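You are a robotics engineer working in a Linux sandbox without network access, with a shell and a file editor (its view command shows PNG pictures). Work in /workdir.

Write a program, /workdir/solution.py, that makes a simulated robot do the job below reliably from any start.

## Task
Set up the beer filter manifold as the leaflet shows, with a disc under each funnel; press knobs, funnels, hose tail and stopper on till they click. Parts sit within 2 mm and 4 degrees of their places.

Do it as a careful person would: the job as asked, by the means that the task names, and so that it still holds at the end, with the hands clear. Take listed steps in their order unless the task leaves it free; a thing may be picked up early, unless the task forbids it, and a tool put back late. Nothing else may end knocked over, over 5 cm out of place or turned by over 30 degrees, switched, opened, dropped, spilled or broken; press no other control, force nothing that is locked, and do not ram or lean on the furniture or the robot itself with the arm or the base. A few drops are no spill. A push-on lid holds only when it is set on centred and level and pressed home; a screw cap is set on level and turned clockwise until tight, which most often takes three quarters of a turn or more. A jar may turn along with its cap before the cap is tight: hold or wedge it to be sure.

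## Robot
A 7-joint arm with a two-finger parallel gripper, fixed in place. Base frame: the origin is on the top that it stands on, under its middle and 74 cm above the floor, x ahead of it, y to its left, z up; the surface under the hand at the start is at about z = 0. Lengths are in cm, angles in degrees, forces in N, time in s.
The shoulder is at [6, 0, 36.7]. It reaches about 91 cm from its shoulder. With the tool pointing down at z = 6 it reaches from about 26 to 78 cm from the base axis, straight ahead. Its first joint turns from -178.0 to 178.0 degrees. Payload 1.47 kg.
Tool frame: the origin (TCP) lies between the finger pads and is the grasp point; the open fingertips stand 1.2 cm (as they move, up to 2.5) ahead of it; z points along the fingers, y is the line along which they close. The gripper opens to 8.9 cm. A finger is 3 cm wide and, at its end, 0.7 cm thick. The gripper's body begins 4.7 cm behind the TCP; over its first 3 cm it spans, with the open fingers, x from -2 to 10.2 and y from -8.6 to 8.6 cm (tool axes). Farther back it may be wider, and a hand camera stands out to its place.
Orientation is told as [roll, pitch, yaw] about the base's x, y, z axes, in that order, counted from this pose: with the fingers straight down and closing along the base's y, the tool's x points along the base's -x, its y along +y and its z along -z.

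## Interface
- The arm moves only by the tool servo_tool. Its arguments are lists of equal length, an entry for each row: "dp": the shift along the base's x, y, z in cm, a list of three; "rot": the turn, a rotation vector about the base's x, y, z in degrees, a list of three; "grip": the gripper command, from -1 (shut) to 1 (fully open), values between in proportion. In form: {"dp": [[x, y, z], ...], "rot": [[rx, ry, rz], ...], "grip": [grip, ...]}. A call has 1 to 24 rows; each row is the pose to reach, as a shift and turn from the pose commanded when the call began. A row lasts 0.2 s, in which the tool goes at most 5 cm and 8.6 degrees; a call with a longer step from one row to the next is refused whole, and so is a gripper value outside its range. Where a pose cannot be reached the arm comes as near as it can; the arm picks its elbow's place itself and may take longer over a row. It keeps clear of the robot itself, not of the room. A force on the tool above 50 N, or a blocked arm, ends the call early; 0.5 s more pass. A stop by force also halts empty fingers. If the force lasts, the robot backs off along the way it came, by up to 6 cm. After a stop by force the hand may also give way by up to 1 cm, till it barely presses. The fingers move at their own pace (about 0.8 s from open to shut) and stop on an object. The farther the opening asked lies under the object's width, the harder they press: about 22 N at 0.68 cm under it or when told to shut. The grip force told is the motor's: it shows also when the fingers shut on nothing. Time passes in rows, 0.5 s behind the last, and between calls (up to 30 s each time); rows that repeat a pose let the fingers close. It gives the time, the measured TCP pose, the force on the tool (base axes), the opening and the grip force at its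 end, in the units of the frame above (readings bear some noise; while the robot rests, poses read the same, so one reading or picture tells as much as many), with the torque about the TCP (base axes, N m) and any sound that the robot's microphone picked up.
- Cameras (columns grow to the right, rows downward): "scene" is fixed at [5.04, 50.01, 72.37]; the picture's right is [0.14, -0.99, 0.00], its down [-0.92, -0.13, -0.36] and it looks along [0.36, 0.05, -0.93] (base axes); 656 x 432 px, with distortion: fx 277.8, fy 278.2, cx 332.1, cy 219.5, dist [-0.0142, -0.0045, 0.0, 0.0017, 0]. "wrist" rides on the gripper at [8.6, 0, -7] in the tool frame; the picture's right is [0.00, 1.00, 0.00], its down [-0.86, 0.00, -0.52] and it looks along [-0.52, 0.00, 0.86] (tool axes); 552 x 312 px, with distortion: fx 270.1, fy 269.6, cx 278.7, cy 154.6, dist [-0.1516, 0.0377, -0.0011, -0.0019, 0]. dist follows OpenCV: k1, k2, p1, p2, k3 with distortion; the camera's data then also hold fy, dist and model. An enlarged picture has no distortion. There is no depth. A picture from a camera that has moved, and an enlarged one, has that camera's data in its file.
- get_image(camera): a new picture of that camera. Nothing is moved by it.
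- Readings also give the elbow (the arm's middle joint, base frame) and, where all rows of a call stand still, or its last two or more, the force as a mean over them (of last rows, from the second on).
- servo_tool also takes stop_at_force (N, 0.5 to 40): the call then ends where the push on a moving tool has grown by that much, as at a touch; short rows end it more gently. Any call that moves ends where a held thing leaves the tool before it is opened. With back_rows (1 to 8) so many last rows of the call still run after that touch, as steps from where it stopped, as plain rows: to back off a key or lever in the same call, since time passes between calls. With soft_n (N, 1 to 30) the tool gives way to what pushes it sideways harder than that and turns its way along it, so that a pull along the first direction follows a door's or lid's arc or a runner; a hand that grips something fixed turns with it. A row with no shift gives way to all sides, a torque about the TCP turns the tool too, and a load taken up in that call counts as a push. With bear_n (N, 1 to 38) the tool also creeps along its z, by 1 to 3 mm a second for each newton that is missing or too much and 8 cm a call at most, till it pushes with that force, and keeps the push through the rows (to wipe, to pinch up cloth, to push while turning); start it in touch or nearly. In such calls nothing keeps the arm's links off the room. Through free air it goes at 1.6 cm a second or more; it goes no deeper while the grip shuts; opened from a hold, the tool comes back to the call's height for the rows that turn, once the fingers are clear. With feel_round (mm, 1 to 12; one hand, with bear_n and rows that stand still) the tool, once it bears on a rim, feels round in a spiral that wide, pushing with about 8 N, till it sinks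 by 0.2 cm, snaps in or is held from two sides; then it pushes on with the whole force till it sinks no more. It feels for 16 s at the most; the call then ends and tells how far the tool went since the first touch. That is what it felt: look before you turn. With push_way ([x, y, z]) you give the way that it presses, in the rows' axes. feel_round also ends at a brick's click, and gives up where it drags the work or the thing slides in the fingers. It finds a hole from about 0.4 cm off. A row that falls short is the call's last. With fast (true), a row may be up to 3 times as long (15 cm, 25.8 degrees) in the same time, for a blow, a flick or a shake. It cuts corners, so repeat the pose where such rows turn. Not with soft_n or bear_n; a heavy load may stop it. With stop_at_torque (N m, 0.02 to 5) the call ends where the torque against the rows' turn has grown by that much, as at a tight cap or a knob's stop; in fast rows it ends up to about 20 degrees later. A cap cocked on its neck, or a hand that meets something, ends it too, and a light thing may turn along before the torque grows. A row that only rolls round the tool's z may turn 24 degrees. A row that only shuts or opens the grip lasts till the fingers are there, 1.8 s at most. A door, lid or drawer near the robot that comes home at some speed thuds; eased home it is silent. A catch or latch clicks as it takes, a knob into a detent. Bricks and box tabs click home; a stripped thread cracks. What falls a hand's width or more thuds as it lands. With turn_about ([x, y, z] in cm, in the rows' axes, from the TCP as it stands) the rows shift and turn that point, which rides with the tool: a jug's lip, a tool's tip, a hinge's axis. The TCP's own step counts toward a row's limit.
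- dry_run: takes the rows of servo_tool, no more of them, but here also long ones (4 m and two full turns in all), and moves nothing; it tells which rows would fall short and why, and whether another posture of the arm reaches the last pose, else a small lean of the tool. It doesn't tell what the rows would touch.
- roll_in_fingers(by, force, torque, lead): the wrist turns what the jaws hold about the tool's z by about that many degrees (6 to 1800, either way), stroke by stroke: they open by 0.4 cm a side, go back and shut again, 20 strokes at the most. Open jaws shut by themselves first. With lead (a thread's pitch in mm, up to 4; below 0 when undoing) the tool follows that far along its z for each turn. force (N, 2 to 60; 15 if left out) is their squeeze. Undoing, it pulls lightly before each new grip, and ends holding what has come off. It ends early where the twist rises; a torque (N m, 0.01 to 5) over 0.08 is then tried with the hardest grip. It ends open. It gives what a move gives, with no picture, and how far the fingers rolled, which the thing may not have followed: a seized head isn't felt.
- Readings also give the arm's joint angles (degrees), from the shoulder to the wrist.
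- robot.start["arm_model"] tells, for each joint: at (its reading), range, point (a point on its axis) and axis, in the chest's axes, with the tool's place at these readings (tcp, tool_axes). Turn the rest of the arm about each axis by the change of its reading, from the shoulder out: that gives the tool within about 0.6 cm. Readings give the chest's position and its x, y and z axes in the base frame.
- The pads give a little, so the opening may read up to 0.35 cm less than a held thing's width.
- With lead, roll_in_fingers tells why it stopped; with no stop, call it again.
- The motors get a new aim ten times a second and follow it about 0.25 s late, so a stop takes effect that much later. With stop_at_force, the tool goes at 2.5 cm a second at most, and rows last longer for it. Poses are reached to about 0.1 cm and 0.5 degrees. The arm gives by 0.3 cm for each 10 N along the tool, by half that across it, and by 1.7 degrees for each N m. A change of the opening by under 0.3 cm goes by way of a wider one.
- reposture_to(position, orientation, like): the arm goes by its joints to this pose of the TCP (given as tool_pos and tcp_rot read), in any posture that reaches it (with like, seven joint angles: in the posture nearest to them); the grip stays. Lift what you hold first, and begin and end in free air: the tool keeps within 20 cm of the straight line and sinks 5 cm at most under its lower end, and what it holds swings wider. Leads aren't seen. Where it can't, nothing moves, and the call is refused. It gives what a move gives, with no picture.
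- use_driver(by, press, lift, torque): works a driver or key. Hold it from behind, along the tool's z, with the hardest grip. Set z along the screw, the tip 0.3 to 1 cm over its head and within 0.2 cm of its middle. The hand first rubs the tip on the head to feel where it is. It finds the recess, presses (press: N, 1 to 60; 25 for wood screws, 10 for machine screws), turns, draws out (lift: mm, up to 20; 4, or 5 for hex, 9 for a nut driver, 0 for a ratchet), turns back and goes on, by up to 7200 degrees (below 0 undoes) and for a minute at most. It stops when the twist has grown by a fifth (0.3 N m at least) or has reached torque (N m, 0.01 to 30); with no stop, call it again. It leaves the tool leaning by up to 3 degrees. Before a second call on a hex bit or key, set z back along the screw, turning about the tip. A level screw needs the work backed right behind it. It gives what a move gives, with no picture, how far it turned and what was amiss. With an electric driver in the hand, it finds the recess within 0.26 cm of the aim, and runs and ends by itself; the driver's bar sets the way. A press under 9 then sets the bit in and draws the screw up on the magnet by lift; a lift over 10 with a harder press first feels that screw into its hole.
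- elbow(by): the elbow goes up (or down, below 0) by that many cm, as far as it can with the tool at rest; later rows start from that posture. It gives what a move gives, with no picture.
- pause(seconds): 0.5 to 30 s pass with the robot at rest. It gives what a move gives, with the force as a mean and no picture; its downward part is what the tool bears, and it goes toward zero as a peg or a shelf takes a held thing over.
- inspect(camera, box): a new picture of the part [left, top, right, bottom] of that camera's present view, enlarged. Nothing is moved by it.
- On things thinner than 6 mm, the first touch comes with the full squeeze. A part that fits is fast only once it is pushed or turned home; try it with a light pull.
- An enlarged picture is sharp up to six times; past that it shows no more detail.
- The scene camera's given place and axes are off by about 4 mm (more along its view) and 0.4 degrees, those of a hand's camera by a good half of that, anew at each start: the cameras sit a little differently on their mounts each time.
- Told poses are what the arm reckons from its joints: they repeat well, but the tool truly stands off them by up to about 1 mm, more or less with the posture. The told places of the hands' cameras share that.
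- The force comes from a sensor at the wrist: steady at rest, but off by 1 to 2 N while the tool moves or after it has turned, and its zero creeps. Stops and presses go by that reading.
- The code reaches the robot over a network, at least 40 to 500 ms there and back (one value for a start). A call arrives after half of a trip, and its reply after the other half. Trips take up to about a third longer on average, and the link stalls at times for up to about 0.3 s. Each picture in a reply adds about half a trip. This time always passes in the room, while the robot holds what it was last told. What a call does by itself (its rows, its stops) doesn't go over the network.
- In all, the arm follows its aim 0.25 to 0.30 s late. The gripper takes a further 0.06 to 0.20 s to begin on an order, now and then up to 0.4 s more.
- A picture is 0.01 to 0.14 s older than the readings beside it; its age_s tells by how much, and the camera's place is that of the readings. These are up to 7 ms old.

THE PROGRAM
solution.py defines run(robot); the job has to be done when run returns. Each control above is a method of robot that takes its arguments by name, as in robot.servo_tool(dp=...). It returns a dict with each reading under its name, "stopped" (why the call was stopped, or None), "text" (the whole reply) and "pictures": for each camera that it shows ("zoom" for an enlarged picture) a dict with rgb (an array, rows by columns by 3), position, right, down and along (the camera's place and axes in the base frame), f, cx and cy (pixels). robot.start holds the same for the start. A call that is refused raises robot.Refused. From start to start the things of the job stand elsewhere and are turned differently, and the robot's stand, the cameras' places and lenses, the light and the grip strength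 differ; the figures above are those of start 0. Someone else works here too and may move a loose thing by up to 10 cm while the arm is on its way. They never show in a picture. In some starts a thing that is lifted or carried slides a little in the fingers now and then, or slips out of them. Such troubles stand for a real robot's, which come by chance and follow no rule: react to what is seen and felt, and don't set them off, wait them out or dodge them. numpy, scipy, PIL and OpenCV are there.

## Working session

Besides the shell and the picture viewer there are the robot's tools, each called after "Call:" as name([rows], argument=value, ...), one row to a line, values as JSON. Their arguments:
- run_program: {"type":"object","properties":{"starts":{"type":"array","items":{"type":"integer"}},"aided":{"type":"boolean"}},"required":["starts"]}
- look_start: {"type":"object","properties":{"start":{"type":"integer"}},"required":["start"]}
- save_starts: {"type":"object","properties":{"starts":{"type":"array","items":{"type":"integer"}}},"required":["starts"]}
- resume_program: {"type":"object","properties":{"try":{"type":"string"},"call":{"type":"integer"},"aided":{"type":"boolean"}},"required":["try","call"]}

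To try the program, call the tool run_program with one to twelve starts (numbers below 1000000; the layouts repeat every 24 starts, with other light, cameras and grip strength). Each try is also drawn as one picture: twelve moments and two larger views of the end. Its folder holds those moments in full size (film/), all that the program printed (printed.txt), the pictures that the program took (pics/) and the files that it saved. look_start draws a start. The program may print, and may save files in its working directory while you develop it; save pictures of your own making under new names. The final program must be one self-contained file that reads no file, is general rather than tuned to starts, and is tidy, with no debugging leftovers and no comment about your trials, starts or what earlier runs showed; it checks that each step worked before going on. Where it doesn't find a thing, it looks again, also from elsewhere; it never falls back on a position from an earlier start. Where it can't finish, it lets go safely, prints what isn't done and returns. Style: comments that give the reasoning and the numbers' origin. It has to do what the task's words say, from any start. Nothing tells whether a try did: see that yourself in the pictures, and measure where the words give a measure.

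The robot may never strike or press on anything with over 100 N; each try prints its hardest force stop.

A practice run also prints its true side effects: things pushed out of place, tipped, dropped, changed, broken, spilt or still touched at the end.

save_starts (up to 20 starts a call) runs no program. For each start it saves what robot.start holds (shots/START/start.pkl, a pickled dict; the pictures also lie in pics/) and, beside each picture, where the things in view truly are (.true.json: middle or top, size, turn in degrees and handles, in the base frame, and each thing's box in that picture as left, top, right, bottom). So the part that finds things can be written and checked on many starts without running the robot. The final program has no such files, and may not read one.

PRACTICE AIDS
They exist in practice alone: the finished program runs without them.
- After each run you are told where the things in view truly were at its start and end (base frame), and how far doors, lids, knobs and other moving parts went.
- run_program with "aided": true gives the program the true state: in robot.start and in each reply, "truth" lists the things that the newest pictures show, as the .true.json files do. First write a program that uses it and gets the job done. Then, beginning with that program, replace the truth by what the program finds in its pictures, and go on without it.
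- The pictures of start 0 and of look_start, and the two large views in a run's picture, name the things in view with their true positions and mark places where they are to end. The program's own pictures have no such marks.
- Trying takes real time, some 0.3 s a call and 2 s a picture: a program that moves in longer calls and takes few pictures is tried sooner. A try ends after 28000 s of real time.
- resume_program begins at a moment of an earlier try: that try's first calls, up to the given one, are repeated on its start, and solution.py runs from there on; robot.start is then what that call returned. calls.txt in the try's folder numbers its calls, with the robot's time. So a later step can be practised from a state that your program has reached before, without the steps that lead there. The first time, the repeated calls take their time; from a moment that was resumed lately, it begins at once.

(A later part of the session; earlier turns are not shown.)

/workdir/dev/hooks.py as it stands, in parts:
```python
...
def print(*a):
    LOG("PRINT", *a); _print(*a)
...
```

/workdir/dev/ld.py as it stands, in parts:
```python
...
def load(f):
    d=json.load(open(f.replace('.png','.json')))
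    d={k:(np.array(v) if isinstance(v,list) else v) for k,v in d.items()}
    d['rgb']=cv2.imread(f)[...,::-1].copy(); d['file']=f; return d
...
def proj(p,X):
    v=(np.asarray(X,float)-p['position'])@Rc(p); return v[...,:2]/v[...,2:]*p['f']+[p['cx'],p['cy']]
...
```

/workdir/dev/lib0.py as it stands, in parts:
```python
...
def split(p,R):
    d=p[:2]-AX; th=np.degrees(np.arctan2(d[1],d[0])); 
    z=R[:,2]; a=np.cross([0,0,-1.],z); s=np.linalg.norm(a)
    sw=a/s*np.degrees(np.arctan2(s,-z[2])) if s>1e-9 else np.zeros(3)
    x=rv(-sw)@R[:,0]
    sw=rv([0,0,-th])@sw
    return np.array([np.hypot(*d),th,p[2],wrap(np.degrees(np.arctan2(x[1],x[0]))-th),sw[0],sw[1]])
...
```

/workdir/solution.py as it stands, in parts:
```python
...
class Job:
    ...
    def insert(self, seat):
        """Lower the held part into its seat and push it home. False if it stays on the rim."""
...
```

View /tmp/a.png

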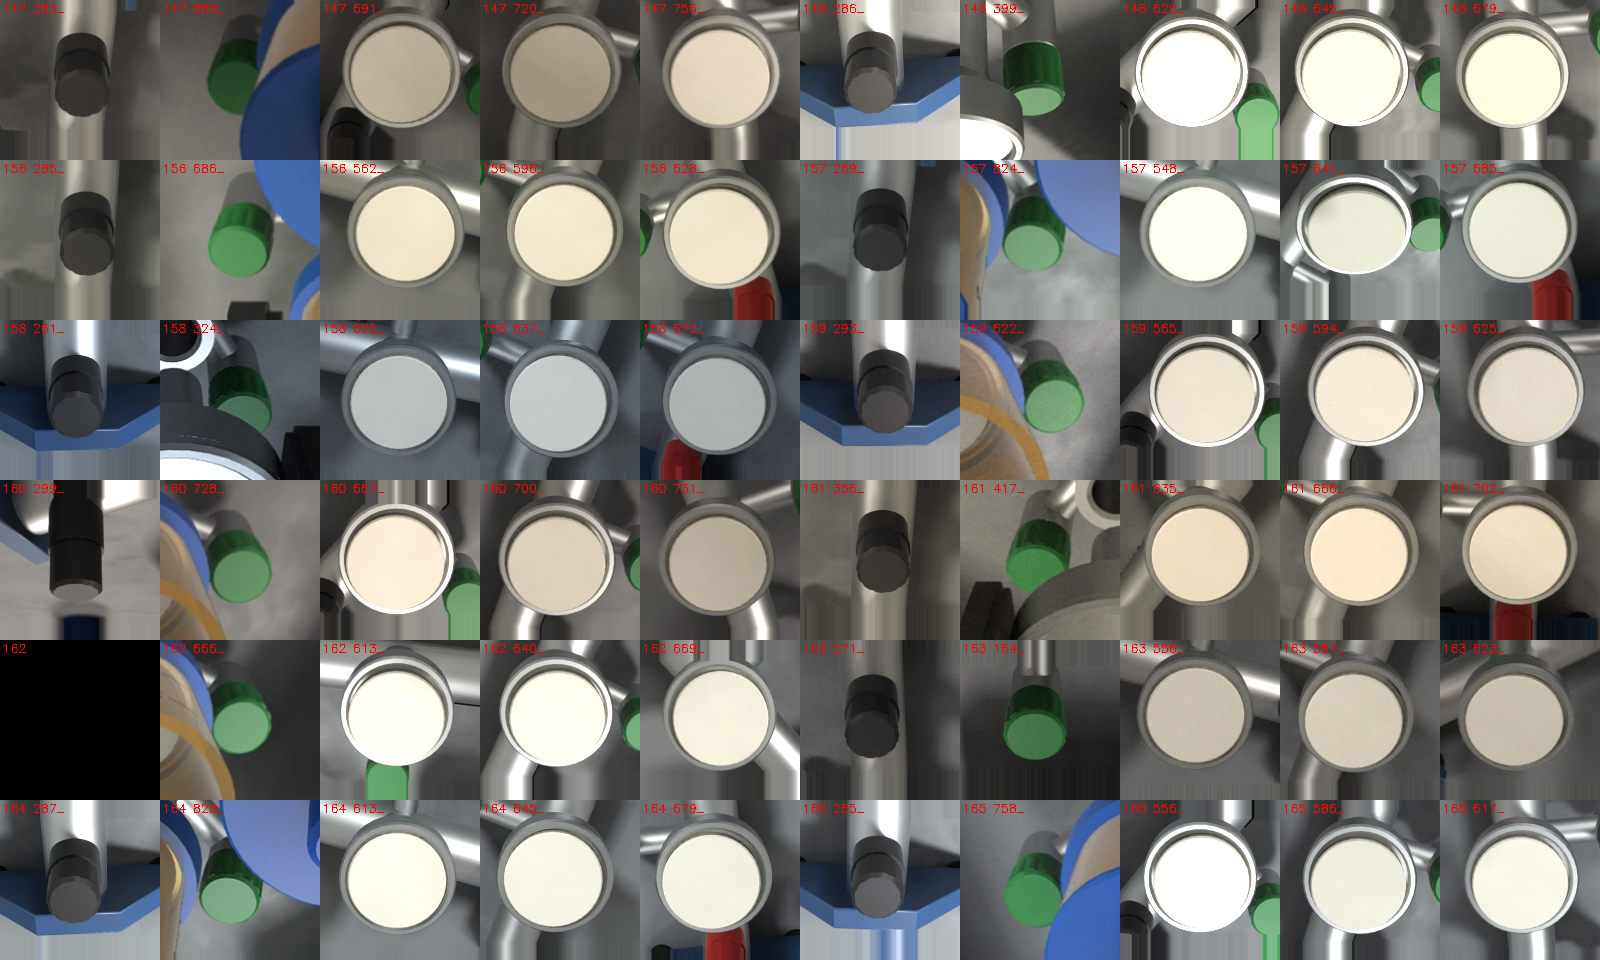

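Call:
run_program(starts=[166,167,168,169,170,173,174,175,176,177,178,179])

```text
start 166: the program ran to its end; ended at 1141 s after 720 calls; force stops 0; side effects: none; picture: runs/071_start166/film.png
truly, at the start (base frame, cm): filter manifold middle [22.4, 21.3, 4.1], turned -103.0 degrees; filter head middle [7.4, -26.2, 2.7], turned 7.0 degrees; sintered disc middle [30.7, -6.7, 2.1], turned -93.0 degrees; funnel lid middle [22.3, 46.9, 1.4], turned 158.0 degrees; filter head middle [10.1, -35.3, 2.7], turned 137.0 degrees; sintered disc middle [30.2, -14.7, 2.1], turned -93.0 degrees; funnel lid middle [35.7, 46.8, 1.4], turned 98.0 degrees; filter head middle [20.5, -22.1, 3.7], turned -92.0 degrees; sintered disc middle [29.8, -22.7, 2.1], turned -93.0 degrees; funnel lid middle [34.0, 72.5, 1.4], turned 35.0 degrees; filter funnel middle [29.3, 57.1, 3.4], turned 6.0 degrees; valve knob middle [41.8, 31.2, 1.0], turned 92.0 degrees; filter funnel middle [11.8, 51.2, 3.4], turned 54.0 degrees; valve knob middle [41.2, 17.4, 1.0], turned 10.0 degrees; filter funnel middle [11.7, 65.5, 3.4], turned -103.0 degrees; valve knob middle [51.8, 52.6, 1.0], turned -31.0 degrees
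truly, at the end (base frame, cm): filter manifold middle [22.4, 21.3, 4.1], turned -103.0 degrees; funnel lid middle [24.7, 30.5, 17.6], turned 146.0 degrees; funnel lid middle [22.6, 21.2, 17.6], turned 84.0 degrees; funnel lid middle [20.4, 12.0, 17.6], turned -140.0 degrees; filter funnel middle [22.6, 21.2, 13.5], turned 23.0 degrees; valve knob middle [17.5, 22.4, 5.8], turned -89.0 degrees; filter funnel middle [24.7, 30.4, 13.5], turned 31.0 degrees; valve knob middle [19.7, 31.7, 5.8], turned 113.0 degrees; filter funnel middle [20.3, 11.9, 13.5], turned -125.0 degrees; valve knob middle [15.3, 13.2, 5.8], turned 88.0 degrees; hose tail middle [19.0, 6.2, 7.5], turned 130.0 degrees; end stopper middle [26.1, 36.3, 6.6], turned 60.0 degrees; filter head holder middle [20.8, -14.1, 1.8], turned -92.0 degrees
Looking again, as the stopper lies otherwise than it seemed.

start 167: the program ran to its end; ended at 1126 s after 780 calls; force stops 0; side effects: none; picture: runs/071_start167/film.png
truly, at the start (base frame, cm): filter manifold middle [26.8, 13.2, 4.1], turned -74.0 degrees; filter head middle [49.1, -33.1, 2.7], turned -47.0 degrees; sintered disc middle [32.2, -12.6, 2.1], turned -90.0 degrees; funnel lid middle [-0.9, 56.6, 1.4], turned 55.0 degrees; filter head middle [25.7, -13.4, 1.7], turned -85.0 degrees; sintered disc middle [32.1, -20.6, 2.1], turned -90.0 degrees; funnel lid middle [27.6, 39.0, 1.4], turned -86.0 degrees; filter head middle [8.6, -28.5, 2.7], turned 132.0 degrees; sintered disc middle [32.1, -28.6, 2.1], turned -90.0 degrees; funnel lid middle [45.5, 31.7, 1.4], turned 8.0 degrees; filter funnel middle [44.2, 15.5, 3.4], turned 161.0 degrees; valve knob middle [45.6, 50.4, 1.0], turned 141.0 degrees;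 filter funnel middle [2.8, 41.7, 3.4], turned -153.0 degrees; valve knob middle [56.1, 50.7, 1.0], turned -100.0 degrees; filter funnel middle [23.9, 51.4, 3.4], turned 33.0 degrees; valve knob middle [38.4, 49.0, 1.0], turned 58.0 degrees
truly, at the end (base frame, cm): filter manifold middle [26.7, 13.2, 4.1], turned -74.0 degrees; funnel lid middle [29.5, 4.1, 17.6], turned -31.0 degrees; funnel lid middle [24.3, 22.4, 17.6], turned -81.0 degrees; funnel lid middle [26.9, 13.3, 17.6], turned -2.0 degrees; filter funnel middle [24.3, 22.4, 13.5], turned -168.0 degrees; valve knob middle [21.9, 11.9, 5.8], turned 50.0 degrees; filter funnel middle [26.9, 13.3, 13.5], turned 136.0 degrees; valve knob middle [24.5, 2.7, 5.8], turned 26.0 degrees; filter funnel middle [29.5, 4.1, 13.5], turned -26.0 degrees; valve knob middle [19.3, 21.0, 5.8], turned 122.0 degrees; hose tail middle [31.1, -1.6, 7.5], turned -70.0 degrees; filter head holder middle [20.7, -20.0, 1.8], turned -82.0 degrees; manifold leaflet middle [62.0, 13.1, 13.3], turned -91.0 degrees
Looking again, as it slipped out of the fingers.
Looking again, as the valve knob is not home.
Looking again, as the stopper lies otherwise than it seemed.

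start 168: the program ran to its end; ended at 1266 s after 833 calls; force stops 0; side effects: none; picture: runs/071_start168/film.png
truly, at the start (base frame, cm): filter manifold middle [28.4, 20.9, 4.1], turned 90.0 degrees; filter head middle [17.4, 17.7, 2.7], turned 69.0 degrees; sintered disc middle [26.0, -3.2, 2.1], turned -89.0 degrees; funnel lid middle [43.5, 52.7, 1.4], turned 167.0 degrees; filter head middle [36.3, -22.3, 2.7], turned 13.0 degrees; sintered disc middle [26.1, -11.2, 2.1], turned -89.0 degrees; funnel lid middle [1.0, 69.1, 1.4], turned 148.0 degrees; filter head middle [49.6, -14.6, 2.7], turned -108.0 degrees; sintered disc middle [26.2, -19.2, 2.1], turned -89.0 degrees; funnel lid middle [18.9, 50.4, 1.4], turned -82.0 degrees; filter funnel middle [6.9, 45.0, 3.4], turned -99.0 degrees; valve knob middle [44.7, 62.9, 1.0], turned 53.0 degrees; filter funnel middle [10.0, 56.3, 3.4], turned 95.0 degrees; valve knob middle [29.8, 72.3, 1.0], turned -39.0 degrees; filter funnel middle [19.8, 65.2, 3.4], turned 17.0 degrees; valve knob middle [33.0, 65.1, 1.0], turned 159.0 degrees
truly, at the end (base frame, cm): filter manifold middle [28.4, 20.9, 4.1], turned 90.0 degrees; funnel lid middle [28.2, 20.9, 17.6], turned 156.0 degrees; funnel lid middle [28.1, 30.3, 17.6], turned 101.0 degrees; funnel lid middle [28.2, 11.4, 17.6], turned -130.0 degrees; filter funnel middle [28.2, 11.4, 13.5], turned -149.0 degrees; valve knob middle [33.4, 20.9, 5.8], turned 5.0 degrees; filter funnel middle [28.2, 20.9, 13.5], turned 48.0 degrees; valve knob middle [33.4, 30.4, 5.8], turned 48.0 degrees; filter funnel middle [28.1, 30.3, 13.5], turned 0.0 degrees; valve knob middle [33.4, 11.4, 5.8], turned -138.0 degrees; hose tail middle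 [28.2, 36.4, 7.5], turned -104.0 degrees; manifold leaflet middle [54.5, 21.4, 13.3], turned -90.0 degrees
Looking again, as the valve knob is not where it was.
Looking again, as it slipped out of the fingers.
Looking again, as it slipped out of the fingers.
Looking again, as the stopper lies otherwise than it seemed.

start 169: the program ran to its end; ended at 1097 s after 753 calls; force stops 0; side effects: none; picture: runs/071_start169/film.png
truly, at the start (base frame, cm): filter manifold middle [30.2, 12.2, 4.1], turned -89.0 degrees; filter head middle [45.4, -0.4, 2.7], turned -52.0 degrees; sintered disc middle [30.8, -14.6, 2.1], turned -78.0 degrees; funnel lid middle [9.9, 25.6, 1.4], turned -154.0 degrees; filter head middle [20.1, -29.6, 3.2], turned -97.0 degrees; sintered disc middle [32.4, -22.4, 2.1], turned -78.0 degrees; funnel lid middle [13.0, 60.7, 1.4], turned 158.0 degrees; filter head middle [21.4, -37.4, 2.7], turned -79.0 degrees; sintered disc middle [34.1, -30.3, 2.1], turned -78.0 degrees; funnel lid middle [42.9, 38.8, 1.4], turned -84.0 degrees; filter funnel middle [36.8, 49.2, 3.4], turned 139.0 degrees; valve knob middle [22.2, 38.6, 1.0], turned 157.0 degrees; filter funnel middle [24.3, 47.3, 3.4], turned 143.0 degrees; valve knob middle [18.2, 20.4, 1.0], turned -19.0 degrees; filter funnel middle [30.1, 57.8, 3.4], turned 90.0 degrees; valve knob middle [47.0, 19.9, 1.0], turned 111.0 degrees
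truly, at the end (base frame, cm): filter manifold middle [30.1, 12.2, 4.1], turned -89.0 degrees; funnel lid middle [30.0, 21.8, 17.6], turned -148.0 degrees; funnel lid middle [30.5, 2.7, 17.6], turned 83.0 degrees; funnel lid middle [30.3, 12.2, 17.6], turned -110.0 degrees; filter funnel middle [30.2, 12.2, 13.5], turned 90.0 degrees; valve knob middle [25.3, 2.6, 5.8], turned -111.0 degrees; filter funnel middle [30.0, 21.7, 13.5], turned 119.0 degrees; valve knob middle [24.8, 21.6, 5.8], turned -53.0 degrees; filter funnel middle [30.4, 2.7, 13.5], turned 27.0 degrees; valve knob middle [25.0, 12.1, 5.8], turned 158.0 degrees; hose tail middle [30.6, -3.3, 7.5], turned 94.0 degrees; end stopper middle [29.9, 27.7, 6.6], turned 154.0 degrees; manifold leaflet middle [61.1, 10.6, 13.3], turned -89.0 degrees; fitting holder middle [44.0, -17.0, 1.3], turned -90.0 degrees
Looking again, as the valve knob is not home.
Looking again, as the hose tail is not home.

start 170: the program ran to its end; ended at 1054 s after 703 calls; force stops 0; side effects: none; picture: runs/071_start170/film.png
truly, at the start (base frame, cm): filter manifold middle [29.5, 14.8, 4.1], turned -78.0 degrees; filter head middle [44.6, 5.4, 2.7], turned -7.0 degrees; sintered disc middle [32.0, -10.5, 2.1], turned -87.0 degrees; funnel lid middle [6.4, 28.3, 1.4], turned 16.0 degrees; filter head middle [22.7, -19.7, 3.7], turned -93.0 degrees; sintered disc middle [32.4, -18.5, 2.1], turned -87.0 degrees; funnel lid middle [45.0, 31.5, 1.4], turned 116.0 degrees; filter head middle [12.9, -30.0, 2.7], turned 11.0 degrees; sintered disc middle [32.9, -26.5, 2.1], turned -87.0 degrees; funnel lid middle [51.3, 40.7, 1.4], turned -104.0 degrees; filter funnel middle [29.1, 62.9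, 3.4], turned 100.0 degrees; valve knob middle [44.5, 44.0, 1.0], turned -23.0 degrees; filter funnel middle [23.8, 51.6, 3.4], turned 115.0 degrees; valve knob middle [3.1, 56.3, 1.0], turned 125.0 degrees; filter funnel middle [10.7, 46.9, 3.4], turned 129.0 degrees; valve knob middle [35.9, 46.2, 1.0], turned 36.0 degrees
truly, at the end (base frame, cm): filter manifold middle [29.5, 14.8, 4.1], turned -78.0 degrees; funnel lid middle [29.6, 14.9, 17.6], turned -115.0 degrees; funnel lid middle [27.7, 24.1, 17.6], turned 122.0 degrees; funnel lid middle [31.6, 5.5, 17.6], turned -122.0 degrees; filter funnel middle [31.5, 5.5, 13.5], turned 42.0 degrees; valve knob middle [24.5, 13.8, 5.8], turned 11.0 degrees; filter funnel middle [27.7, 24.1, 13.5], turned 75.0 degrees; valve knob middle [26.5, 4.5, 5.8], turned 60.0 degrees; filter funnel middle [29.6, 14.9, 13.5], turned 79.0 degrees; valve knob middle [22.6, 23.1, 5.8], turned 114.0 degrees; hose tail middle [32.8, -0.4, 7.5], turned 28.0 degrees; end stopper middle [26.5, 30.0, 6.6], turned 62.0 degrees; manifold leaflet middle [61.9, 13.0, 13.3], turned -90.0 degrees; disc rest middle [32.4, -18.5, 0.9], turned -87.0 degrees; fitting holder middle [44.0, -17.0, 1.3], turned -90.0 degrees; filter head holder middle [22.7, -19.7, 1.8], turned -93.0 degrees

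start 173: the program ran to its end; ended at 1346 s after 798 calls; force stops 0; side effects: none; picture: runs/071_start173/film.png
truly, at the start (base frame, cm): filter manifold middle [32.7, 2.7, 4.1], turned -87.0 degrees; filter head middle [55.0, -28.6, 2.7], turned -159.0 degrees; sintered disc middle [33.7, -23.0, 2.1], turned -90.0 degrees; funnel lid middle [13.7, 39.3, 1.4], turned 99.0 degrees; filter head middle [13.3, -34.8, 2.7], turned -142.0 degrees; sintered disc middle [33.7, -31.0, 2.1], turned -90.0 degrees; funnel lid middle [46.2, 18.4, 1.4], turned 139.0 degrees; filter head middle [16.0, -51.6, 2.7], turned 83.0 degrees; sintered disc middle [33.7, -39.0, 2.1], turned -90.0 degrees; funnel lid middle [42.0, 29.1, 1.4], turned -108.0 degrees; filter funnel middle [29.2, 39.6, 3.4], turned -126.0 degrees; valve knob middle [35.2, 53.8, 1.0], turned 87.0 degrees; filter funnel middle [10.4, 28.9, 3.4], turned -135.0 degrees; valve knob middle [34.2, 31.4, 1.0], turned 171.0 degrees; filter funnel middle [50.7, 45.3, 3.4], turned 29.0 degrees; valve knob middle [40.1, 44.1, 1.0], turned 14.0 degrees
truly, at the end (base frame, cm): filter manifold middle [32.6, 2.7, 4.1], turned -87.0 degrees; funnel lid middle [33.3, -6.8, 17.6], turned 10.0 degrees; funnel lid middle [32.4, 12.2, 17.6], turned 94.0 degrees; funnel lid middle [32.8, 2.7, 17.6], turned -155.0 degrees; filter funnel middle [32.8, 2.7, 13.5], turned -178.0 degrees; valve knob middle [28.1, -7.1, 5.8], turned 36.0 degrees; filter funnel middle [32.3, 12.2, 13.5], turned -99.0 degrees; valve knob middle [27.1, 11.9, 5.8], turned -127.0 degrees; filter funnel middle [33.3, -6.8, 13.5], turned -30.0 degrees; valve knob middle [27.6, 2.4, 5.8], turned -142.0 degrees; hose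 tail middle [33.6, -12.8, 7.5], turned -67.0 degrees; manifold leaflet middle [61.9, 1.1, 13.3], turned -90.0 degrees; fitting holder middle [44.0, -27.0, 1.3], turned -90.0 degrees; disc rest middle [33.7, -31.0, 0.9], turned -90.0 degrees; filter head holder middle [23.0, -31.0, 1.8], turned -90.0 degrees
Looking again, as it slipped out of the fingers.
Looking again, as the valve knob is not home.
Looking again, as the fingers did not close on the lid.

start 174: the program ran to its end; ended at 1346 s after 789 calls; force stops 0; side effects: none; picture: runs/071_start174/film.png
truly, at the start (base frame, cm): filter manifold middle [27.8, 7.2, 4.1], turned -87.0 degrees; filter head middle [26.0, -44.8, 2.7], turned -9.0 degrees; sintered disc middle [28.7, -18.0, 2.1], turned -90.0 degrees; funnel lid middle [40.9, 17.5, 1.4], turned 123.0 degrees; filter head middle [7.2, -28.0, 2.7], turned -114.0 degrees; sintered disc middle [28.7, -26.0, 2.1], turned -90.0 degrees; funnel lid middle [56.7, 47.3, 1.4], turned 142.0 degrees; filter head middle [50.2, -31.7, 2.7], turned -90.0 degrees; sintered disc middle [28.7, -34.0, 2.1], turned -90.0 degrees; funnel lid middle [19.6, 45.3, 1.4], turned -120.0 degrees; filter funnel middle [26.0, 33.3, 3.4], turned 0.0 degrees; valve knob middle [14.8, 26.5, 1.0], turned -36.0 degrees; filter funnel middle [5.3, 36.8, 3.4], turned -21.0 degrees; valve knob middle [45.4, 45.5, 1.0], turned -15.0 degrees; filter funnel middle [22.5, 56.8, 3.4], turned 65.0 degrees; valve knob middle [44.6, 37.4, 1.0], turned -152.0 degrees
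truly, at the end (base frame, cm): filter manifold middle [27.6, 7.1, 4.1], turned -86.0 degrees; funnel lid middle [27.2, 16.7, 17.6], turned 112.0 degrees; funnel lid middle [28.4, -2.3, 17.6], turned 85.0 degrees; funnel lid middle [27.8, 7.2, 17.6], turned -173.0 degrees; filter funnel middle [27.2, 16.7, 13.5], turned 27.0 degrees; valve knob middle [22.0, 16.3, 5.8], turned 35.0 degrees; filter funnel middle [27.7, 7.2, 13.5], turned -84.0 degrees; valve knob middle [23.2, -2.7, 5.8], turned -39.0 degrees; filter funnel middle [28.4, -2.3, 13.5], turned -16.0 degrees; valve knob middle [22.6, 6.8, 5.8], turned -46.0 degrees; hose tail middle [28.8, -8.3, 7.5], turned -41.0 degrees; end stopper middle [26.8, 22.6, 6.6], turned -52.0 degrees; manifold leaflet middle [56.4, 6.6, 13.3], turned -90.0 degrees; fitting holder middle [39.4, -23.2, 1.3], turned -84.0 degrees; disc rest middle [28.7, -26.0, 0.9], turned -90.0 degrees; filter head holder middle [18.0, -26.0, 1.8], turned -90.0 degrees
Looking again, as the filter head is not where it was.

start 175: the program ran to its end; ended at 1561 s after 840 calls; force stops 0; side effects: none; picture: runs/071_start175/film.png
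truly, at the start (base frame, cm): filter manifold middle [24.9, 18.6, 4.1], turned -96.0 degrees; filter head middle [30.9, -39.8, 2.7], turned -124.0 degrees; sintered disc middle [31.0, -9.1, 2.1], turned -86.0 degrees; funnel lid middle [37.7, 50.1, 1.4], turned -162.0 degrees; filter head middle [44.6, -30.0, 2.7], turned 31.0 degrees; sintered disc middle [31.5, -17.0, 2.1], turned -86.0 degrees; funnel lid middle [45.3, 11.5, 1.4], turned -126.0 degrees; filter head middle [13.7, -31.6, 2.7], turned 93.0 degrees; sintered disc middle [32.1, -25.0, 2.1], turned -86.0 degrees; funnel lid middle [35.7, 67.2, 1.4], turned 85.0 degrees; filter funnel middle [27.7, 46.5, 3.4], turned -58.0 degrees; valve knob middle [44.6, 20.9, 1.0], turned 1.0 degrees; filter funnel middle [55.2, 42.7, 3.4], turned 136.0 degrees; valve knob middle [13.4, 53.3, 1.0], turned 153.0 degrees; filter funnel middle [55.7, 55.4, 3.4], turned 58.0 degrees; valve knob middle [37.6, 15.2, 1.0], turned 173.0 degrees
truly, at the end (base frame, cm): filter manifold middle [24.9, 18.6, 4.1], turned -96.0 degrees; funnel lid middle [25.1, 18.6, 17.6], turned -168.0 degrees; funnel lid middle [26.1, 28.0, 17.6], turned -91.0 degrees; funnel lid middle [24.1, 9.1, 17.6], turned -88.0 degrees; filter funnel middle [26.1, 28.0, 13.5], turned -75.0 degrees; valve knob middle [19.9, 19.1, 5.8], turned 67.0 degrees; filter funnel middle [25.1, 18.6, 13.5], turned -67.0 degrees; valve knob middle [18.9, 9.6, 5.8], turned 51.0 degrees; filter funnel middle [24.1, 9.1, 13.5], turned -104.0 degrees; valve knob middle [20.9, 28.5, 5.8], turned -165.0 degrees; hose tail middle [23.5, 3.1, 7.5], turned 172.0 degrees
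Looking again, as the valve knob is not home.
Looking again, as it slipped out of the fingers.
Looking again, as the funnel is not where it was.

start 176: the program ran to its end; ended at 1401 s after 918 calls; force stops 0; side effects: none; picture: runs/071_start176/film.png
truly, at the start (base frame, cm): filter manifold middle [43.7, 1.5, 4.1], turned 90.0 degrees; filter head middle [15.2, -30.8, 2.7], turned -97.0 degrees; sintered disc middle [34.7, -25.5, 2.1], turned -90.0 degrees; funnel lid middle [19.3, 20.8, 1.4], turned -100.0 degrees; filter head middle [28.3, -5.7, 2.7], turned -26.0 degrees; sintered disc middle [34.7, -33.5, 2.1], turned -90.0 degrees; funnel lid middle [44.6, 36.4, 1.4], turned 168.0 degrees; filter head middle [46.9, -39.2, 2.7], turned -47.0 degrees; sintered disc middle [34.7, -41.5, 2.1], turned -90.0 degrees; funnel lid middle [-1.4, 31.5, 1.4], turned -13.0 degrees; filter funnel middle [31.6, 56.4, 3.4], turned 137.0 degrees; valve knob middle [44.4, 28.6, 1.0], turned 129.0 degrees; filter funnel middle [29.0, 45.3, 3.4], turned 9.0 degrees; valve knob middle [44.1, 51.4, 1.0], turned -65.0 degrees; filter funnel middle [13.3, 51.0, 3.4], turned 11.0 degrees; valve knob middle [30.4, 23.3, 1.0], turned -30.0 degrees
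truly, at the end (base frame, cm): filter manifold middle [42.5, 2.7, 4.1], turned 93.0 degrees; filter head middle [42.0, 12.2, 8.3], turned 28.0 degrees; funnel lid middle [42.8, -6.9, 17.6], turned 154.0 degrees; filter head middle [42.8, -6.9, 8.3], turned -16.0 degrees; funnel lid middle [42.4, 2.7, 17.6], turned 133.0 degrees; filter head middle [42.4, 2.7, 8.3], turned 34.0 degrees; funnel lid middle [42.0, 12.2, 17.6], turned -83.0 degrees; filter funnel middle [42.4, 2.7, 13.5], turned 80.0 degrees; filter funnel middle [42.8, -6.9, 13.5], turned -37.0 degrees; valve knob middle [47.1, 12.4, 5.8], turned 18.0 degrees; filter funnel middle [42.0, 12.2, 13.5], turned -51.0 degrees; hose tail middle [41.7, 18.2, 7.5], turned -31.0 degrees; manifold leaflet middle [61.9, 3.0, 13.3], turned -90.0 degrees
Looking again, as it slipped out of the fingers.
Looking again, as it slipped out of the fingers.
Looking again, as the valve knob lies otherwise than it seemed.
Looking again, as there is no way to grasp the valve knob.
Looking again, as the valve knob is not home.
Looking again, as the manifold had to be drawn away from the valve knob.

start 177: the program ran to its end; ended at 1126 s after 730 calls; force stops 0; side effects: none; picture: runs/071_start177/film.png
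truly, at the start (base frame, cm): filter manifold middle [28.7, 16.9, 4.1], turned -87.0 degrees; filter head middle [36.4, -37.0, 2.7], turned 126.0 degrees; sintered disc middle [31.2, -11.6, 2.1], turned -92.0 degrees; funnel lid middle [50.9, 46.0, 1.4], turned 167.0 degrees; filter head middle [8.1, -28.2, 2.7], turned 95.0 degrees; sintered disc middle [30.9, -19.6, 2.1], turned -92.0 degrees; funnel lid middle [44.1, 20.8, 1.4], turned 112.0 degrees; filter head middle [55.8, -18.1, 2.7], turned -82.0 degrees; sintered disc middle [30.6, -27.5, 2.1], turned -92.0 degrees; funnel lid middle [36.9, 62.6, 1.4], turned 131.0 degrees; filter funnel middle [35.1, 44.9, 3.4], turned 139.0 degrees; valve knob middle [48.9, 36.8, 1.0], turned 172.0 degrees; filter funnel middle [9.2, 39.3, 3.4], turned -39.0 degrees; valve knob middle [34.9, 54.1, 1.0], turned 157.0 degrees; filter funnel middle [14.9, 60.0, 3.4], turned 19.0 degrees; valve knob middle [39.5, 30.6, 1.0], turned -112.0 degrees
truly, at the end (base frame, cm): filter manifold middle [28.6, 16.9, 4.1], turned -87.0 degrees; funnel lid middle [28.8, 17.0, 17.6], turned 175.0 degrees; funnel lid middle [28.3, 26.4, 17.6], turned 137.0 degrees; funnel lid middle [29.4, 7.4, 17.6], turned 91.0 degrees; filter funnel middle [28.3, 26.4, 13.5], turned 129.0 degrees; valve knob middle [23.6, 16.6, 5.8], turned 39.0 degrees; filter funnel middle [28.8, 16.9, 13.5], turned -91.0 degrees; valve knob middle [24.2, 7.1, 5.8], turned 76.0 degrees; filter funnel middle [29.3, 7.4, 13.5], turned -39.0 degrees; valve knob middle [23.1, 26.1, 5.8], turned -73.0 degrees; hose tail middle [29.7, 1.4, 7.5], turned -151.0 degrees; end stopper middle [27.9, 32.4, 6.6], turned 12.0 degrees; manifold leaflet middle [61.9, 13.0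, 13.3], turned -90.0 degrees
Looking again, as the valve knob is not home.

start 178: the program ran to its end; ended at 1317 s after 759 calls; force stops 0; side effects: none; picture: runs/071_start178/film.png
truly, at the start (base frame, cm): filter manifold middle [31.7, 2.4, 4.1], turned -91.0 degrees; filter head middle [44.9, -41.7, 2.7], turned -111.0 degrees; sintered disc middle [26.6, -24.7, 2.1], turned -74.0 degrees; funnel lid middle [24.8, 32.5, 1.4], turned -100.0 degrees; filter head middle [12.6, -26.1, 3.7], turned -64.0 degrees; sintered disc middle [28.9, -32.3, 2.1], turned -74.0 degrees; funnel lid middle [45.4, 18.7, 1.4], turned -127.0 degrees; filter head middle [11.9, -43.5, 2.7], turned -136.0 degrees; sintered disc middle [31.1, -40.0, 2.1], turned -74.0 degrees; funnel lid middle [35.4, 37.7, 1.4], turned -86.0 degrees; filter funnel middle [45.3, 6.5, 3.4], turned 21.0 degrees; valve knob middle [17.8, 30.6, 1.0], turned -109.0 degrees; filter funnel middle [18.9, 23.5, 3.4], turned -48.0 degrees; valve knob middle [23.9, 41.3, 1.0], turned -117.0 degrees; filter funnel middle [11.8, 47.7, 3.4], turned -142.0 degrees; valve knob middle [42.3, 44.5, 1.0], turned 175.0 degrees
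truly, at the end (base frame, cm): filter manifold middle [31.6, 2.4, 4.1], turned -91.0 degrees; funnel lid middle [31.9, 2.4, 17.6], turned -171.0 degrees; funnel lid middle [32.0, 11.9, 17.6], turned -157.0 degrees; funnel lid middle [31.7, -7.1, 17.6], turned -134.0 degrees; filter funnel middle [31.9, 11.9, 13.5], turned -60.0 degrees; valve knob middle [26.7, 12.0, 5.8], turned -40.0 degrees; filter funnel middle [31.9, 2.4, 13.5], turned -134.0 degrees; valve knob middle [26.6, 2.5, 5.8], turned -83.0 degrees; filter funnel middle [31.7, -7.1, 13.5], turned 126.0 degrees; valve knob middle [26.5, -7.0, 5.8], turned 131.0 degrees; hose tail middle [31.6, -13.1, 7.5], turned 158.0 degrees; end stopper middle [32.0, 17.9, 6.6], turned -121.0 degrees; manifold leaflet middle [61.9, 3.0, 13.3], turned -90.0 degrees; fitting holder middle [44.0, -27.0, 1.3], turned -90.0 degrees; filter head holder middle [12.6, -26.1, 1.8], turned -64.0 degrees
Looking again, as it slipped out of the fingers.
Looking again, as the funnel is not where it was.

start 179: the program ran to its end; ended at 1049 s after 733 calls; force stops 0; side effects: none; picture: runs/071_start179/film.png
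truly, at the start (base frame, cm): filter manifold middle [28.1, 16.4, 4.1], turned -95.0 degrees; filter head middle [43.4, -36.5, 2.7], turned -1.0 degrees; sintered disc middle [30.8, -13.4, 2.1], turned -84.0 degrees; funnel lid middle [23.5, 50.2, 1.4], turned 5.0 degrees; filter head middle [27.7, -41.6, 2.7], turned -141.0 degrees; sintered disc middle [31.6, -21.4, 2.1], turned -84.0 degrees; funnel lid middle [2.0, 24.4, 1.4], turned 130.0 degrees; filter head middle [14.3, -33.9, 2.7], turned 14.0 degrees; sintered disc middle [32.4, -29.3, 2.1], turned -84.0 degrees; funnel lid middle [14.7, 43.2, 1.4], turned 129.0 degrees; filter funnel middle [33.2, 48.7, 3.4], turned -33.0 degrees; valve knob middle [45.8, 53.6, 1.0], turned -128.0 degrees; filter funnel middle [4.3, 55.7, 3.4], turned -110.0 degrees; valve knob middle [44.7, 34.9, 1.0], turned 156.0 degrees; filter funnel middle [23.9, 60.4, 3.4], turned 66.0 degrees; valve knob middle [0.3, 43.5, 1.0], turned -107.0 degrees
truly, at the end (base frame, cm): filter manifold middle [28.1, 16.4, 4.1], turned -95.0 degrees; funnel lid middle [27.4, 7.0, 17.6], turned -50.0 degrees; funnel lid middle [29.1, 25.8, 17.6], turned 136.0 degrees; filter head middle [29.1, 25.8, 8.3], turned 120.0 degrees; funnel lid middle [28.3, 16.4, 17.6], turned 88.0 degrees; filter funnel middle [29.1, 25.8, 13.5], turned -47.0 degrees; valve knob middle [22.2, 7.4, 5.8], turned 76.0 degrees; filter funnel middle [27.4, 6.9, 13.5], turned 170.0 degrees; valve knob middle [23.9, 26.3, 5.8], turned -152.0 degrees; filter funnel middle [28.2, 16.4, 13.5], turned -43.0 degrees; valve knob middle [23.1, 16.8, 5.8], turned -150.0 degrees; hose tail middle [26.9, 0.9, 7.5], turned -156.0 degrees; end stopper middle [29.6, 31.8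, 6.6], turned -85.0 degrees
Looking again, as the valve knob is not home.
```

```bash
cd /workdir; python dev/verify.py runs/071_start166,22.4,21.3,-103 runs/071_start167,26.7,13.2,-74 runs/071_start168,28.4,20.9,90 runs/071_start169,30.1,12.2,-89 runs/071_start170,29.5,14.8,-78 runs/071_start173,32.6,2.7,-87 runs/071_start174,27.6,7.1,-86 runs/071_start175,24.9,18.6,-96 runs/071_start176,42.5,2.7,93 runs/071_start177,28.6,16.9,-87 runs/071_start178,31.6,2.4,-91 runs/071_start179,28.1,16.4,-95
python - <<'E'
import cv2,numpy as np,glob,os
n=lambda f:int(os.path.basename(f).split('_')[0])
fs=sorted(glob.glob('/workdir/runs/071_start176/pics/*_zoom.png'),key=n)
sel=[f for f in fs if n(f)>420]
import sys; sys.path.insert(0,'/workdir/dev'); from ld import *
K=np.array([[47.1,12.4,5.8],[47.6,2.9,5.8],[48.1,-6.6,5.8],[43.1,-12.9,6.6]])
good=[]
for f in sel:
    p=load(f); u=proj(p,K); z=(K-p['position'])@p['along']
    if (z>1).all() and ((u>10)&(u<[542,305])).all(1)[1:].all(): good.append(f)
print([n(f) for f in good])
a=cv2.imread('/tmp/a.png'); pick=[good[int(i)] for i in np.linspace(0,len(good)-1,4)]
row=np.hstack([np.clip(cv2.resize(cv2.imread(f),(400,226))*1.25,0,255).astype(np.uint8) for f in pick])
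cv2.imwrite('/tmp/a.png',np.vstack([a,row]))
E
cmp solution.py dev/final_v4.py && echo same
```

```text
[497, 508, 527, 541, 632, 651, 694, 713, 784, 801, 802, 812, 831, 832, 880, 900, 914, 940, 941, 958]
same
```

View /tmp/a.png

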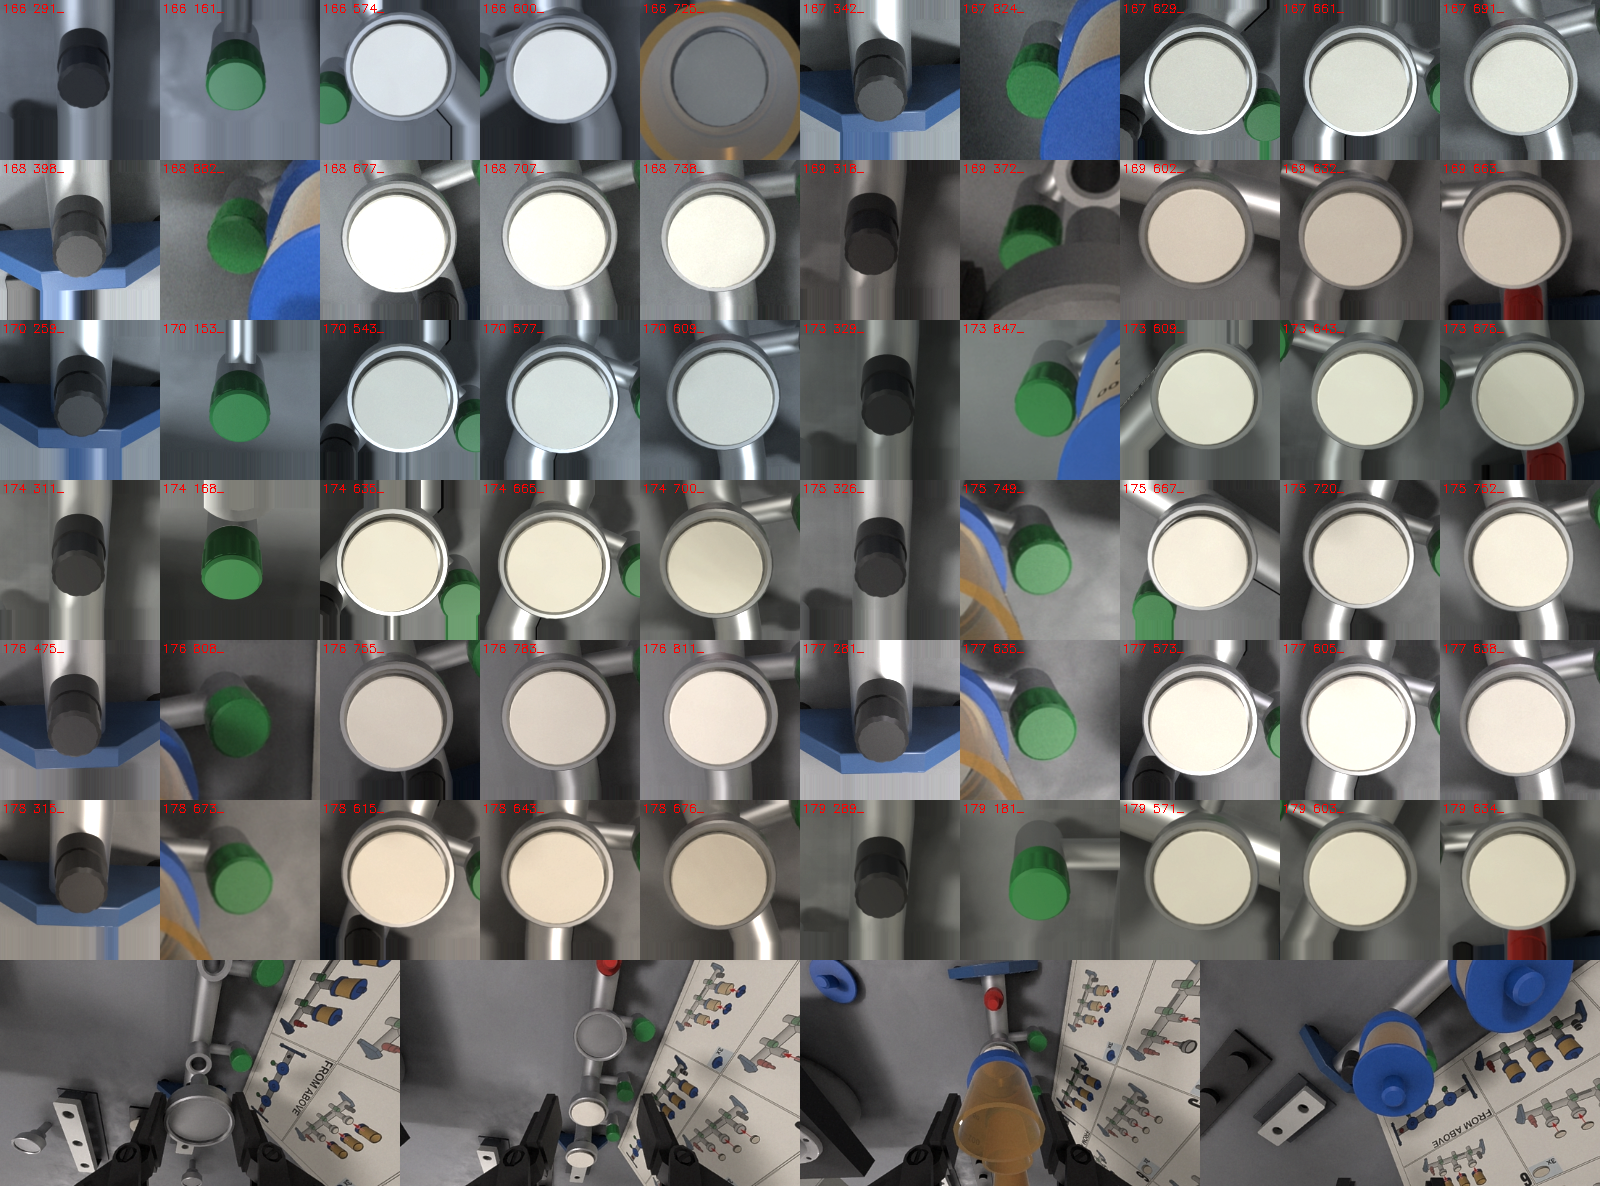

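```bash
cd /workdir; for p in "slipped out" "is not home" "drawn away" "did not close" "not where it was" "Not done\|Stopped"; do echo "$p: tries $(grep -l "$p" runs/07[01]_*/printed.txt | wc -l), times $(cat runs/07[01]_*/printed.txt | grep -c "$p")"; done
python - <<'E'
import cv2,numpy as np,glob,os
n=lambda f:int(os.path.basename(f).split('_')[0])
fs=[f for f in sorted(glob.glob('runs/071_start166/pics/*_zoom.png'),key=n) if 622<n(f)<645][:4]
cv2.imwrite('/tmp/a.png',np.hstack([cv2.resize(cv2.imread(f),(276,156)) for f in fs])); print([n(f) for f in fs])
E
grep -cE "open\(|pickle|imwrite|truth" solution.py; head -6 solution.py | cut -c1-140
```

```text
slipped out: tries 12, times 15
is not home: tries 10, times 11
drawn away: tries 2, times 2
did not close: tries 1, times 1
not where it was: tries 9, times 11
Not done\|Stopped: tries 0, times 0
[628, 631, 632, 638]
0
"""Sets up the beer filter manifold in its leaflet's order: knobs, hose tail and stopper, filter heads, discs, funnels, lids.

All the parts are round, so each is found by fitting the outline of its half section to enlarged pictures from the hand's camera.
Every part is looked at before it is taken, in the fingers, and on its seat; one that must click counts only once that was heard.
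Lengths are in cm, angles in degrees and forces in N.
"""
```

View /tmp/a.png

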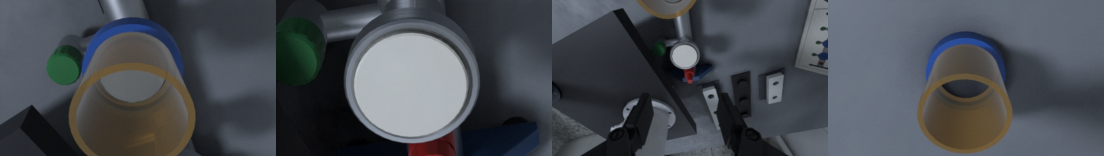

